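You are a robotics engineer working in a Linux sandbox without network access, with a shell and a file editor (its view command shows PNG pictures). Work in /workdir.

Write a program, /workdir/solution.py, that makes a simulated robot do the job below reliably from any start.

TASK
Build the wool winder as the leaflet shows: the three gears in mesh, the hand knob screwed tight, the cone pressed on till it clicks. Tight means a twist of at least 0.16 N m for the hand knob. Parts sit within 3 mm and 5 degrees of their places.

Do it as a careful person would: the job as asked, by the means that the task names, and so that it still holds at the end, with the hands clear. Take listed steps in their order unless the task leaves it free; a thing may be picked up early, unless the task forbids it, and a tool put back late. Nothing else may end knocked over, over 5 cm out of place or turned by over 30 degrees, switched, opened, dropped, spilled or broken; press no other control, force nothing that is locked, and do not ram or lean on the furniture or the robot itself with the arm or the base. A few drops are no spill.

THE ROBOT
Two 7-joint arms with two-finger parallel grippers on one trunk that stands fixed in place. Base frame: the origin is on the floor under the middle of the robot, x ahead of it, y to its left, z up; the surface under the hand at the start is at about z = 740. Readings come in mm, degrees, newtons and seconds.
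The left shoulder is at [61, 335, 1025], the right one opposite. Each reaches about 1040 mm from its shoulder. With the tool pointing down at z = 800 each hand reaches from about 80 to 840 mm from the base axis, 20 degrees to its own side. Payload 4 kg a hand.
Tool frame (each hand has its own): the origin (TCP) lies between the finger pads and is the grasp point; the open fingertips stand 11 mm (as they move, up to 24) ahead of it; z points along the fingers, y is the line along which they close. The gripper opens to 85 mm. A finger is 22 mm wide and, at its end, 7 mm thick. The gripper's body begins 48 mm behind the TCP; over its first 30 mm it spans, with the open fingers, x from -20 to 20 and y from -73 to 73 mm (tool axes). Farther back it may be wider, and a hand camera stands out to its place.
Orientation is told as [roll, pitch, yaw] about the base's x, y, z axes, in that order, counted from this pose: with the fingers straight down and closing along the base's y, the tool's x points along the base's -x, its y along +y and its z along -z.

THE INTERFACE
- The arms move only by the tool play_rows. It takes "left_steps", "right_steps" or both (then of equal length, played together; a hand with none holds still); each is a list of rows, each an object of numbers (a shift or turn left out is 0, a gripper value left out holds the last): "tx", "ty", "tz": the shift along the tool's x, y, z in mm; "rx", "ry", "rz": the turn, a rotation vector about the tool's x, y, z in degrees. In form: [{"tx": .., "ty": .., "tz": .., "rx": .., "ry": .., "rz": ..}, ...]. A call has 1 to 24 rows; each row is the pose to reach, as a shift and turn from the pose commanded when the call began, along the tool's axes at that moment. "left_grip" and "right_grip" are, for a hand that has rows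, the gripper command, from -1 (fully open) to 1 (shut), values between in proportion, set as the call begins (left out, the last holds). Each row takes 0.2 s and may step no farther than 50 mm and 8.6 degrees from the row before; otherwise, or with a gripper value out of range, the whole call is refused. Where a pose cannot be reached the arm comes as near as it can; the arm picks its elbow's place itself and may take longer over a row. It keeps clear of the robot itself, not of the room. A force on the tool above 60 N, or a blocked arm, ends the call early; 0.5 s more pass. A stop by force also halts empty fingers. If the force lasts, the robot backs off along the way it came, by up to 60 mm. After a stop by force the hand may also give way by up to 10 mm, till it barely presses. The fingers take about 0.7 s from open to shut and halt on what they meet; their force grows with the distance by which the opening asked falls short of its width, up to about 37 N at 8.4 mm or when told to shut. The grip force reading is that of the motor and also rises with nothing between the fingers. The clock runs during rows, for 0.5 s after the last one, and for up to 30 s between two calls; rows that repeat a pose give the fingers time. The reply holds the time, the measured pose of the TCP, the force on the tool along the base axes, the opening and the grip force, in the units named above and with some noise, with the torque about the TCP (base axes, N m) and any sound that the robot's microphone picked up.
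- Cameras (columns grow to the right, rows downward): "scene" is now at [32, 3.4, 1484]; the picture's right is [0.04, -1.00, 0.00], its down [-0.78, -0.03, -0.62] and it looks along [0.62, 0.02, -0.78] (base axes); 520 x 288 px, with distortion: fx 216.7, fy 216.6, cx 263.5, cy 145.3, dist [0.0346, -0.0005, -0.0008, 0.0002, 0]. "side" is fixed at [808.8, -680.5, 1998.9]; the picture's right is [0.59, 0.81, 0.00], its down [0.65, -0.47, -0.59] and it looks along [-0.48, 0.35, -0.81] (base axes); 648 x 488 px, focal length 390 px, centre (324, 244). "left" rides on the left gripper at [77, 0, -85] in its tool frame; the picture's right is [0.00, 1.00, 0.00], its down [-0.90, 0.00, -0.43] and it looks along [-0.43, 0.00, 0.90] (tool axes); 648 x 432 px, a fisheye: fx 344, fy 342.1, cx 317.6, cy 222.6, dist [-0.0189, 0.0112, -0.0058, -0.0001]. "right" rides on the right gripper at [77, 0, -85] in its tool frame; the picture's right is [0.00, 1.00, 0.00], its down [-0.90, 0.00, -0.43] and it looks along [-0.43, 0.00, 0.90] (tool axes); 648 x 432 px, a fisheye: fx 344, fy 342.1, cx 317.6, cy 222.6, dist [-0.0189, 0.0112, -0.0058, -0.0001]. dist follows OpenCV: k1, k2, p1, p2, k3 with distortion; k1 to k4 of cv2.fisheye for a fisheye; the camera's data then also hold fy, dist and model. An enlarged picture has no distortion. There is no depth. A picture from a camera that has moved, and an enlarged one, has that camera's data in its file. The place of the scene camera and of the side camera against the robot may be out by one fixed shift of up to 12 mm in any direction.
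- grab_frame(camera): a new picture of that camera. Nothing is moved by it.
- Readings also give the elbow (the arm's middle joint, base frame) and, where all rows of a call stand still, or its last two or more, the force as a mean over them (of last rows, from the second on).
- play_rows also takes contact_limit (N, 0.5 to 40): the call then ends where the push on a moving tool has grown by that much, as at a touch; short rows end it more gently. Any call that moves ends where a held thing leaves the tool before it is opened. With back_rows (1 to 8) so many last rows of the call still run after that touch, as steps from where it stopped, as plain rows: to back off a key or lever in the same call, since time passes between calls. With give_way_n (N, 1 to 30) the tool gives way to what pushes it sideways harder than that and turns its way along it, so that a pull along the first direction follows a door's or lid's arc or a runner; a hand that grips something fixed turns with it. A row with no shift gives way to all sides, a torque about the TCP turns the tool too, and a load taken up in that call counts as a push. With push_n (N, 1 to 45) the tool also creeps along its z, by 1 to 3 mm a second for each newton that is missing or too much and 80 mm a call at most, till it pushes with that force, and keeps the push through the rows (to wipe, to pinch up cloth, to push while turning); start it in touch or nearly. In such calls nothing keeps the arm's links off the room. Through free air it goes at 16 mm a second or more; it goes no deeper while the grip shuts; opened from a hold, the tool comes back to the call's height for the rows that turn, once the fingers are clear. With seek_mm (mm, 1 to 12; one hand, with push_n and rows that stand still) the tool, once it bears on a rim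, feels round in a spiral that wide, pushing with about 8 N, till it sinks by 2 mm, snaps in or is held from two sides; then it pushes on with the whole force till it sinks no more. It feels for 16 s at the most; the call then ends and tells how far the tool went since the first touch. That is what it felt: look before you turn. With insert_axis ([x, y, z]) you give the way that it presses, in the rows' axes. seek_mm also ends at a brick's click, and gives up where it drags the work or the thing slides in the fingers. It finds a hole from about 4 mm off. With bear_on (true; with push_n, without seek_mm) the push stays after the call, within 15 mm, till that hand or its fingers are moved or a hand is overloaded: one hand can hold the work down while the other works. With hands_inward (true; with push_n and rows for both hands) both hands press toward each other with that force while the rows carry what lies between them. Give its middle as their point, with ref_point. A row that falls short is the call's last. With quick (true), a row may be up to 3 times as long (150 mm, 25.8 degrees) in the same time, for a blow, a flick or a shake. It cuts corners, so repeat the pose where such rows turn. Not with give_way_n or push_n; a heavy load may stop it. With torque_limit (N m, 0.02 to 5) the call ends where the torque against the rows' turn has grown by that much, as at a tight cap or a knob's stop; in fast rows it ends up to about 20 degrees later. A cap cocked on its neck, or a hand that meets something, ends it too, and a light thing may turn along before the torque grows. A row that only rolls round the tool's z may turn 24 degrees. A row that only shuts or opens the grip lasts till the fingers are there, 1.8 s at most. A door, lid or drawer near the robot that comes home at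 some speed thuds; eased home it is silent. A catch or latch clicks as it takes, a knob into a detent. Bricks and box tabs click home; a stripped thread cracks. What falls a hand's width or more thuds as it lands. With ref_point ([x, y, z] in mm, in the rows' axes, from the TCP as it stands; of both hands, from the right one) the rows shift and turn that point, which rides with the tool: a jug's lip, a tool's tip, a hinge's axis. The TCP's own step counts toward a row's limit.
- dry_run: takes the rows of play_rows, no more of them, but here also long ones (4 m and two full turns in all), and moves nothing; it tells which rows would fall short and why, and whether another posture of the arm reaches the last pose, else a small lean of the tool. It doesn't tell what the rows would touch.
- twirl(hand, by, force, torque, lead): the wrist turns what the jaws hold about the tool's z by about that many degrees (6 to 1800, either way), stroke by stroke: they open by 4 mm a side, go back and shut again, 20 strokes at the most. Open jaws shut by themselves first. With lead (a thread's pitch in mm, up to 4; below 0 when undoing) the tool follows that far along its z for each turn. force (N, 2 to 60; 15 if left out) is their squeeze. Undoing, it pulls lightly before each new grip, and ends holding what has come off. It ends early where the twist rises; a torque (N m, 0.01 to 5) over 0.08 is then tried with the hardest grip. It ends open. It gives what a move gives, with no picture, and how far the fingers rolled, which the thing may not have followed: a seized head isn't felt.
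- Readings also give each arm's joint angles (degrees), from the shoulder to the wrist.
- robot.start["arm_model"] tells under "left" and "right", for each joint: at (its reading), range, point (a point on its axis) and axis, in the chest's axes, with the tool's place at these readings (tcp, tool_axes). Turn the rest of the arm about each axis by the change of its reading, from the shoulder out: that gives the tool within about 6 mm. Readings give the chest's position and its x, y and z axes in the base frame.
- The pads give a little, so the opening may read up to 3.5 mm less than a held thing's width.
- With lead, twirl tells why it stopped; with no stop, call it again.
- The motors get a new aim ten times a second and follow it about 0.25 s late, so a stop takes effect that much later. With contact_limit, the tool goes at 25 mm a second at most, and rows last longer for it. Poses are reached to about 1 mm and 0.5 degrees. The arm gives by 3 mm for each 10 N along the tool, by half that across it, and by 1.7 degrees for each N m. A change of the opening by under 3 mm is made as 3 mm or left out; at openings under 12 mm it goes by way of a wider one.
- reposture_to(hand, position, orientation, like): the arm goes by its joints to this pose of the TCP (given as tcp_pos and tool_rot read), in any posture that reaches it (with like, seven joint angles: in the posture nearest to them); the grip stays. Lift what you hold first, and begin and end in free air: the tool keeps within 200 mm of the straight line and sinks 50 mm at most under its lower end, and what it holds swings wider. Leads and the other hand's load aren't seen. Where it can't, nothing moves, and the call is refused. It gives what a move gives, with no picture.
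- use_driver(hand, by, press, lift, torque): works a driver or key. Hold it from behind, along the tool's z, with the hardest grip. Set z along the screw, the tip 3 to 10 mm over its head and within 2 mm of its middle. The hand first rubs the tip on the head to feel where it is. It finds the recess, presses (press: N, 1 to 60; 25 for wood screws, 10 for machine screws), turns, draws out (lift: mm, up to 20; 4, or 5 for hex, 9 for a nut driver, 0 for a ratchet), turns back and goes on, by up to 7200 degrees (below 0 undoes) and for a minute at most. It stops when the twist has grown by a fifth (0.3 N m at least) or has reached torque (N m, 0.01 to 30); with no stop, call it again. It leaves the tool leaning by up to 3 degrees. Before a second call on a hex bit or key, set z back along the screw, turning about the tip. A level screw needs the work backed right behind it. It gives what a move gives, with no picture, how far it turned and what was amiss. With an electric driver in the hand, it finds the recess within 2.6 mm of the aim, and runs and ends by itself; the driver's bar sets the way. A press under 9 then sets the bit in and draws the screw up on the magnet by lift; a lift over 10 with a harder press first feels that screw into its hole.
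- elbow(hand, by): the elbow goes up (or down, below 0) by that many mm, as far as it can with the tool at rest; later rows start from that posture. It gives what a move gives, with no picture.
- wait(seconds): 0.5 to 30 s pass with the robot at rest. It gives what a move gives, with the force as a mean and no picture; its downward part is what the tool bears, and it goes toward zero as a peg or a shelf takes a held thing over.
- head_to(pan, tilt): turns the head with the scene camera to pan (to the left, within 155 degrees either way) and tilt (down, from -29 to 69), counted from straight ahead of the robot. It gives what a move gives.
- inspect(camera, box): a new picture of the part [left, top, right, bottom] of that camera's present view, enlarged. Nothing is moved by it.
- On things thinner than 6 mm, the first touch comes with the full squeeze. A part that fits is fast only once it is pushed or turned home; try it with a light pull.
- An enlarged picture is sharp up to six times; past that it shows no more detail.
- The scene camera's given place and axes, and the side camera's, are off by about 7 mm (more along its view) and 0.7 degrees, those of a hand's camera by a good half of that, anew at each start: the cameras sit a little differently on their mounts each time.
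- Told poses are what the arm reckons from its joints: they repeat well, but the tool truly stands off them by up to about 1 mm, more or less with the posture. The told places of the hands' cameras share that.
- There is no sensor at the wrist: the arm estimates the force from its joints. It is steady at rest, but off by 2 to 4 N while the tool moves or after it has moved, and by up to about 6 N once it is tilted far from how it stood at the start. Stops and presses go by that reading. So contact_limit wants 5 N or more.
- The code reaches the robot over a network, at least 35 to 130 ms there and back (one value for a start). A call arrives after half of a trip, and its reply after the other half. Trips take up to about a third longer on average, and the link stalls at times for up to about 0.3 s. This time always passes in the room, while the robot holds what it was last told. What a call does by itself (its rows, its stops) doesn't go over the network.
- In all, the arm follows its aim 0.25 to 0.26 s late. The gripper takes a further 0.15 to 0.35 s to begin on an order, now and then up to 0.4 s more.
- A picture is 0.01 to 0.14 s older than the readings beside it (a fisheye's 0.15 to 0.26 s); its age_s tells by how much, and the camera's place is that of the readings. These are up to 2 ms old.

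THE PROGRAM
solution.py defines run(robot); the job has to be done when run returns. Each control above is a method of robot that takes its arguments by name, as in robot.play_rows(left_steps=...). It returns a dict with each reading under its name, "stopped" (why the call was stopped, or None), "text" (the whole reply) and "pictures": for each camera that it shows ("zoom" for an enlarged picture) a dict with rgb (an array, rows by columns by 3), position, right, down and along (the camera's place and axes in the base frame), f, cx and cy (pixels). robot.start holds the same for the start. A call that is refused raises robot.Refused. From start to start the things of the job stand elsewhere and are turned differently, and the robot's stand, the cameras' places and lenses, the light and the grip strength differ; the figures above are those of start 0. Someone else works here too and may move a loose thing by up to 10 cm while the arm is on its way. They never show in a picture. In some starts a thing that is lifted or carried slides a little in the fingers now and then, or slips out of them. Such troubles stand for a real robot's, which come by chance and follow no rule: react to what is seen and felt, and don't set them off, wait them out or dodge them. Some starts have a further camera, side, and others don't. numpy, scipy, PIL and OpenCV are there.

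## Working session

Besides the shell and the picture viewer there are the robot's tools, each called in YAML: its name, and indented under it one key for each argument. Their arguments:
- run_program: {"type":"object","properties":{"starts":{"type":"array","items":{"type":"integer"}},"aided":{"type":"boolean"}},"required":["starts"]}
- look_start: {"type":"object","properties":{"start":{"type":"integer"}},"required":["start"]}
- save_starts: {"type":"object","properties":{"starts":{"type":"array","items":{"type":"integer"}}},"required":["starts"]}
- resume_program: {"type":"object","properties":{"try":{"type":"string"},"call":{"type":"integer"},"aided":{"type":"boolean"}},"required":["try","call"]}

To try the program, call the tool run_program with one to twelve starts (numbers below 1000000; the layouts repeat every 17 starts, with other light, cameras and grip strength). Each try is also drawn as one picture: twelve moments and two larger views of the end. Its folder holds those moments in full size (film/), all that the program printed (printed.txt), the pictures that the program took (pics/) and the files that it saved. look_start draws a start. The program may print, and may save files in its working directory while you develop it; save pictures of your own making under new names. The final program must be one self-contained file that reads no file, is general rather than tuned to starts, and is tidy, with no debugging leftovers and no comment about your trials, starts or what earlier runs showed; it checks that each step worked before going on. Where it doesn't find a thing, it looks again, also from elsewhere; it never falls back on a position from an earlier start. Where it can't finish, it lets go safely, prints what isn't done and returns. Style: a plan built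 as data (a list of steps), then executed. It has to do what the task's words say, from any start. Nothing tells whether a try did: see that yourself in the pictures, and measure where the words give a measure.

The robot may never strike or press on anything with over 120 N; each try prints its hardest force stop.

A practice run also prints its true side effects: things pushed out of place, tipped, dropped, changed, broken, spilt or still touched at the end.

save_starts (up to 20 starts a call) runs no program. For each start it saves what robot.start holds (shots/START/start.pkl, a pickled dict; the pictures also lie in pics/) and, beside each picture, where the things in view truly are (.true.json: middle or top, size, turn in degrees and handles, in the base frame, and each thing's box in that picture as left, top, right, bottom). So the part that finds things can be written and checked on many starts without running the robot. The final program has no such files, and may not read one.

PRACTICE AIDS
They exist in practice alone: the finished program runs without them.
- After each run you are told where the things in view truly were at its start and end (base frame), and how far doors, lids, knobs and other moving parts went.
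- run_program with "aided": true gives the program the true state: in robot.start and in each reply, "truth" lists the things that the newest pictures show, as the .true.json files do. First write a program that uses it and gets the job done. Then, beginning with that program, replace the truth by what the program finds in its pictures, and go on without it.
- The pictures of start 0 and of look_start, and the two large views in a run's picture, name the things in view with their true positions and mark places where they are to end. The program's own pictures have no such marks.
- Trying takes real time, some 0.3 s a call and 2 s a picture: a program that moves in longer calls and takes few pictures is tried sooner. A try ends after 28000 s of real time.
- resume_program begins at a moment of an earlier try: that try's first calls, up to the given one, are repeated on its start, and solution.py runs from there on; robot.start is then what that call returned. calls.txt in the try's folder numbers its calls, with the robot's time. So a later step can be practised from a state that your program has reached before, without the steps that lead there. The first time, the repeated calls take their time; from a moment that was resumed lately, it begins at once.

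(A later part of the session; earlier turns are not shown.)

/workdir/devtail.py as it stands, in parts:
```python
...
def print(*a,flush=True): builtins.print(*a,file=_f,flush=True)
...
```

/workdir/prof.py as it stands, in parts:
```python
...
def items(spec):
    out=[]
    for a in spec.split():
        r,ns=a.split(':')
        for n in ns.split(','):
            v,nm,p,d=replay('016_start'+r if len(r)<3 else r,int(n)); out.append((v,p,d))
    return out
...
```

```bash
cd /workdir && cat > /tmp/chk.py <<'E'
import numpy as np
D={
231:((672,-59,107),[(693,-124,777),(670,-53,768),(660,-18,786),(692,-124,812),(659,-18,795),(660,-18,850),(639,46,797)]),
232:((571,87,-47),[(525,137,777),(576,82,768),(601,56,786),(525,137,812),(600,56,795),(601,56,850),(646,7,797)]),
233:((542,-18,59),[(507,-76,777),(546,-12,768),(565,19,786),(507,-76,812),(565,19,795),(565,19,850),(600,76,797)]),
234:((569,-168,-18),[(505,-146,777),(576,-170,768),(610,-181,786),(505,-146,812),(610,-181,795),(610,-181,850),(673,-202,797)]),
235:((535,-63,-162),[(600,-42,777),(528,-66,768),(495,-77,786),(600,-42,812),(495,-77,795),(495,-77,850),(430,-98,797)]),
236:((523,97,80),[(511,30,777),(524,103,768),(531,139,786),(511,30,812),(531,139,795),(531,139,850),(543,205,797)]),
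237:((734,43,-82),[(725,111,777),(735,36,768),(740,1,786),(725,111,812),(739,1,795),(740,1,850),(749,-65,797)]),
238:((567,-51,41),[(516,-96,777),(573,-47,768),(600,-23,786),(516,-96,812),(600,-23,795),(600,-23,850),(650,21,797)]),
239:((562,-38,146),[(619,-76,777),(557,-34,768),(527,-14,786),(619,-76,812),(527,-14,795),(527,-14,850),(472,25,797)]),
240:((580,30,29),[(520,-3,777),(586,33,768),(618,50,786),(520,-3,812),(618,50,795),(618,50,850),(676,83,797)]),
241:((591,-68,155),[(654,-97,777),(585,-66,768),(552,-50,786),(653,-97,812),(552,-50,795),(552,-50,850),(492,-22,797)]),
242:((580,-85,2),[(512,-87,777),(587,-84,768),(623,-83,786),(512,-87,812),(623,-83,795),(623,-83,850),(689,-81,797)]),
243:((617,25,153),[(677,-5,777),(610,29,768),(579,45,786),(678,-5,812),(579,45,795),(579,45,850),(518,74,797)]),
244:((559,62,-166),[(625,79,777),(552,61,768),(518,52,786),(625,79,812),(518,52,795),(518,52,850),(453,35,797)]),
245:((536,-8,177),[(604,-12,777),(529,-7,768),(493,-5,786),(604,-12,812),(493,-5,795),(493,-5,850),(426,-1,797)]),
246:((530,71,-166),[(596,87,777),(523,69,768),(488,61,786),(596,88,812),(488,61,795),(488,61,850),(423,45,797)]),
247:((580,9,-1),[(512,10,777),(587,9,768),(623,8,786),(512,10,812),(623,8,795),(623,8,850),(690,7,797)])}
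X=[-67.5,7.5,43.5,-67.5,43.5,43.5,110.5];Z=[777,768,786,812,795,850,797]
for s,((x,y,a),P) in D.items():
    c,n=np.cos(np.radians(a)),np.sin(np.radians(a))
    print(s,max(round(float(np.linalg.norm(np.array(p)-[x+c*u,y+n*u,z])),1) for p,u,z in zip(P,X,Z)),end='; ')
E
python3 /tmp/chk.py; echo; grep -l "no click\|Stopped\|not clear" runs/03[67]_*/printed.txt; echo "slips:"; grep -c "slipped\|left the tool" runs/03[67]_*/printed.txt | grep -v ":0"; md5sum solution.py runs/037_start247/solution.py runs/036_start231/solution.py; python3 - <<'E'
from PIL import Image, ImageDraw
import glob
M=Image.new('RGB',(400*4,262*5))
for i,s in enumerate(range(231,248)):
    im=Image.open(sorted(glob.glob(f'runs/03[67]_start{s}/film/*.png'))[-1]).convert('RGB')
    w,h=im.size
    im=im.crop((int(w*.25),int(h*.15),int(w*.8),int(h*.8))).resize((400,262),Image.LANCZOS)
    ImageDraw.Draw(im).text((4,4),str(s),fill='yellow'); M.paste(im,(400*(i%4),262*(i//4)))
M.save('v/ends036.png')
M=Image.new('RGB',(160*11,160*12))
for j,s in enumerate((235,241)):
    fs=sorted(glob.glob(f'runs/036_start{s}/pics/*_zoom.png'))[-55:]
    for i,f in enumerate(fs):
        im=Image.open(f).convert('RGB'); im.thumbnail((160,160))
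        ImageDraw.Draw(im).text((2,2),f'{s} '+f.split('/')[-1][:3],fill='yellow'); M.paste(im,(160*(i%11),160*(i//11+5*j)))
M.crop((0,0,1760,1600)).save('v/rings036.png')
E
```

```text
231 1.3; 232 1.1; 233 1.3; 234 1.2; 235 1.5; 236 1.4; 237 1.5; 238 1.0; 239 2.0; 240 1.1; 241 1.9; 242 1.4; 243 1.3; 244 1.3; 245 1.3; 246 0.8; 247 0.5; 
slips:
runs/036_start234/printed.txt:1
runs/036_start240/printed.txt:2
runs/037_start245/printed.txt:3
runs/037_start247/printed.txt:1
5e1803d4978406390a0427543aa446db  solution.py
5e1803d4978406390a0427543aa446db  runs/037_start247/solution.py
5e1803d4978406390a0427543aa446db  runs/036_start231/solution.py
```

View /workdir/v/ends036.png

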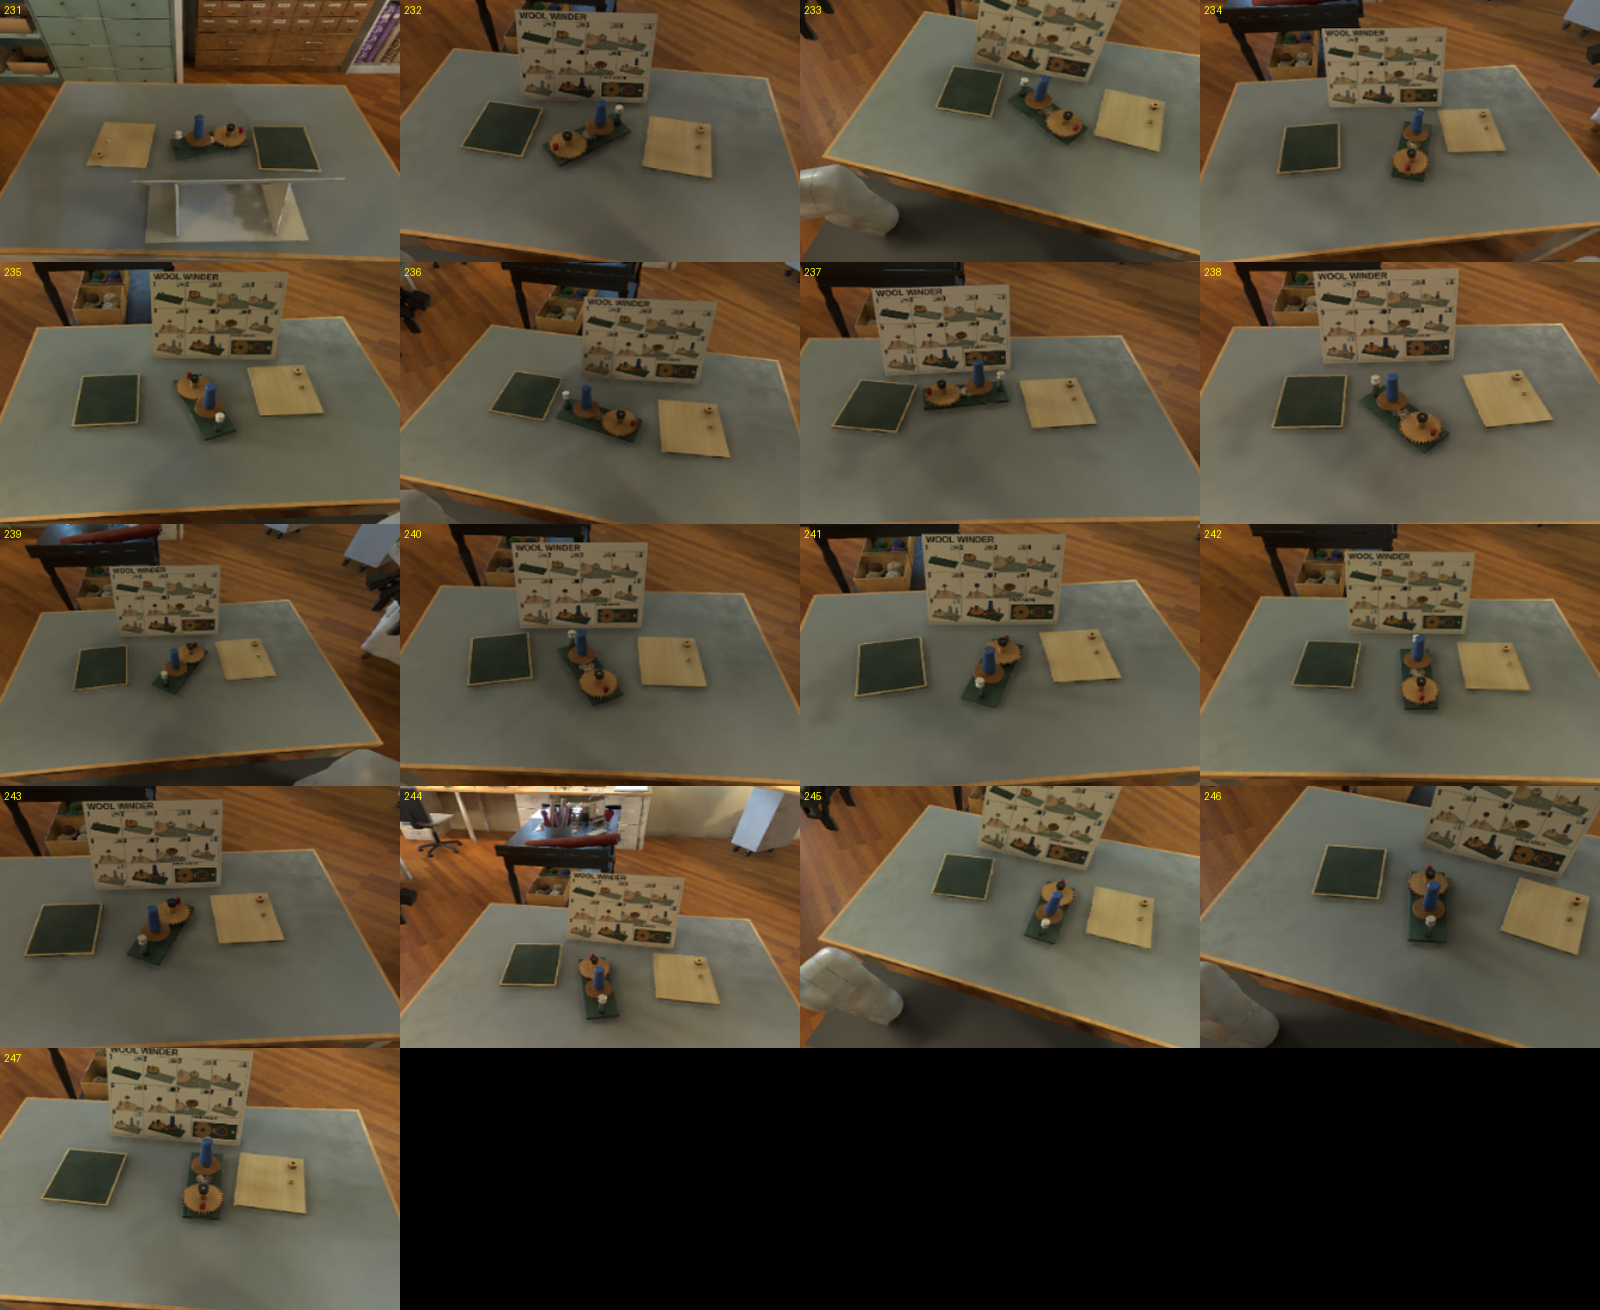

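View /workdir/v/rings036.png

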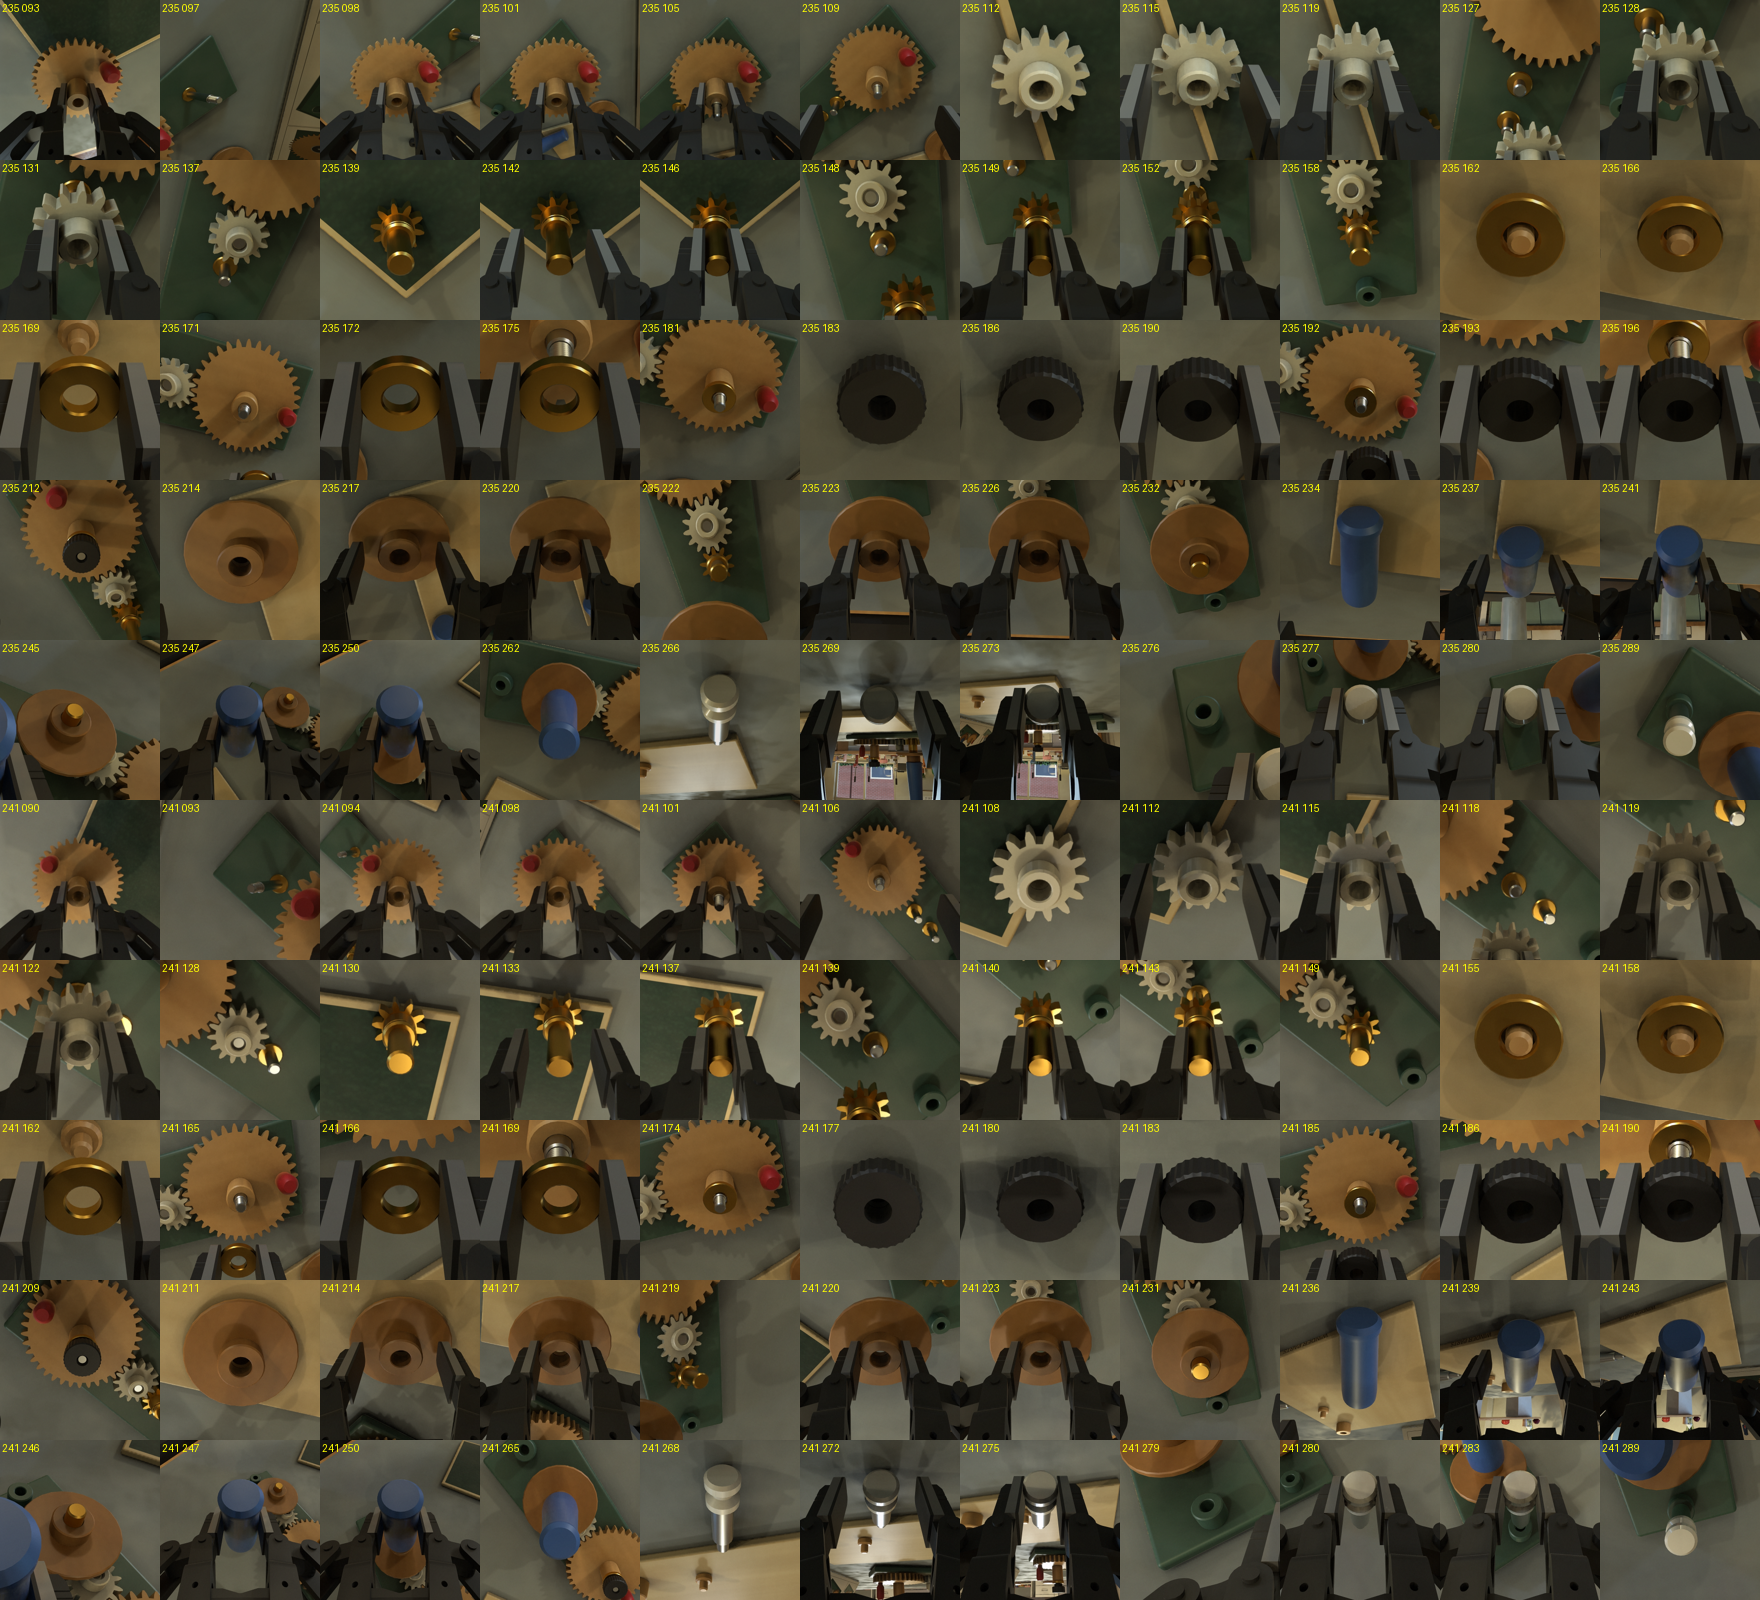

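```bash
cd /workdir && md5sum solution.py && python3 -c "import ast;ast.parse(open('solution.py').read());print('parses')" && wc -l solution.py && grep -nE "open\(|pickle|truth|imwrite|imread|np\.load|np\.save" solution.py || echo "no file access / truth use"
```

```text
5e1803d4978406390a0427543aa446db  solution.py
parses
2426 solution.py
no file access / truth use
```

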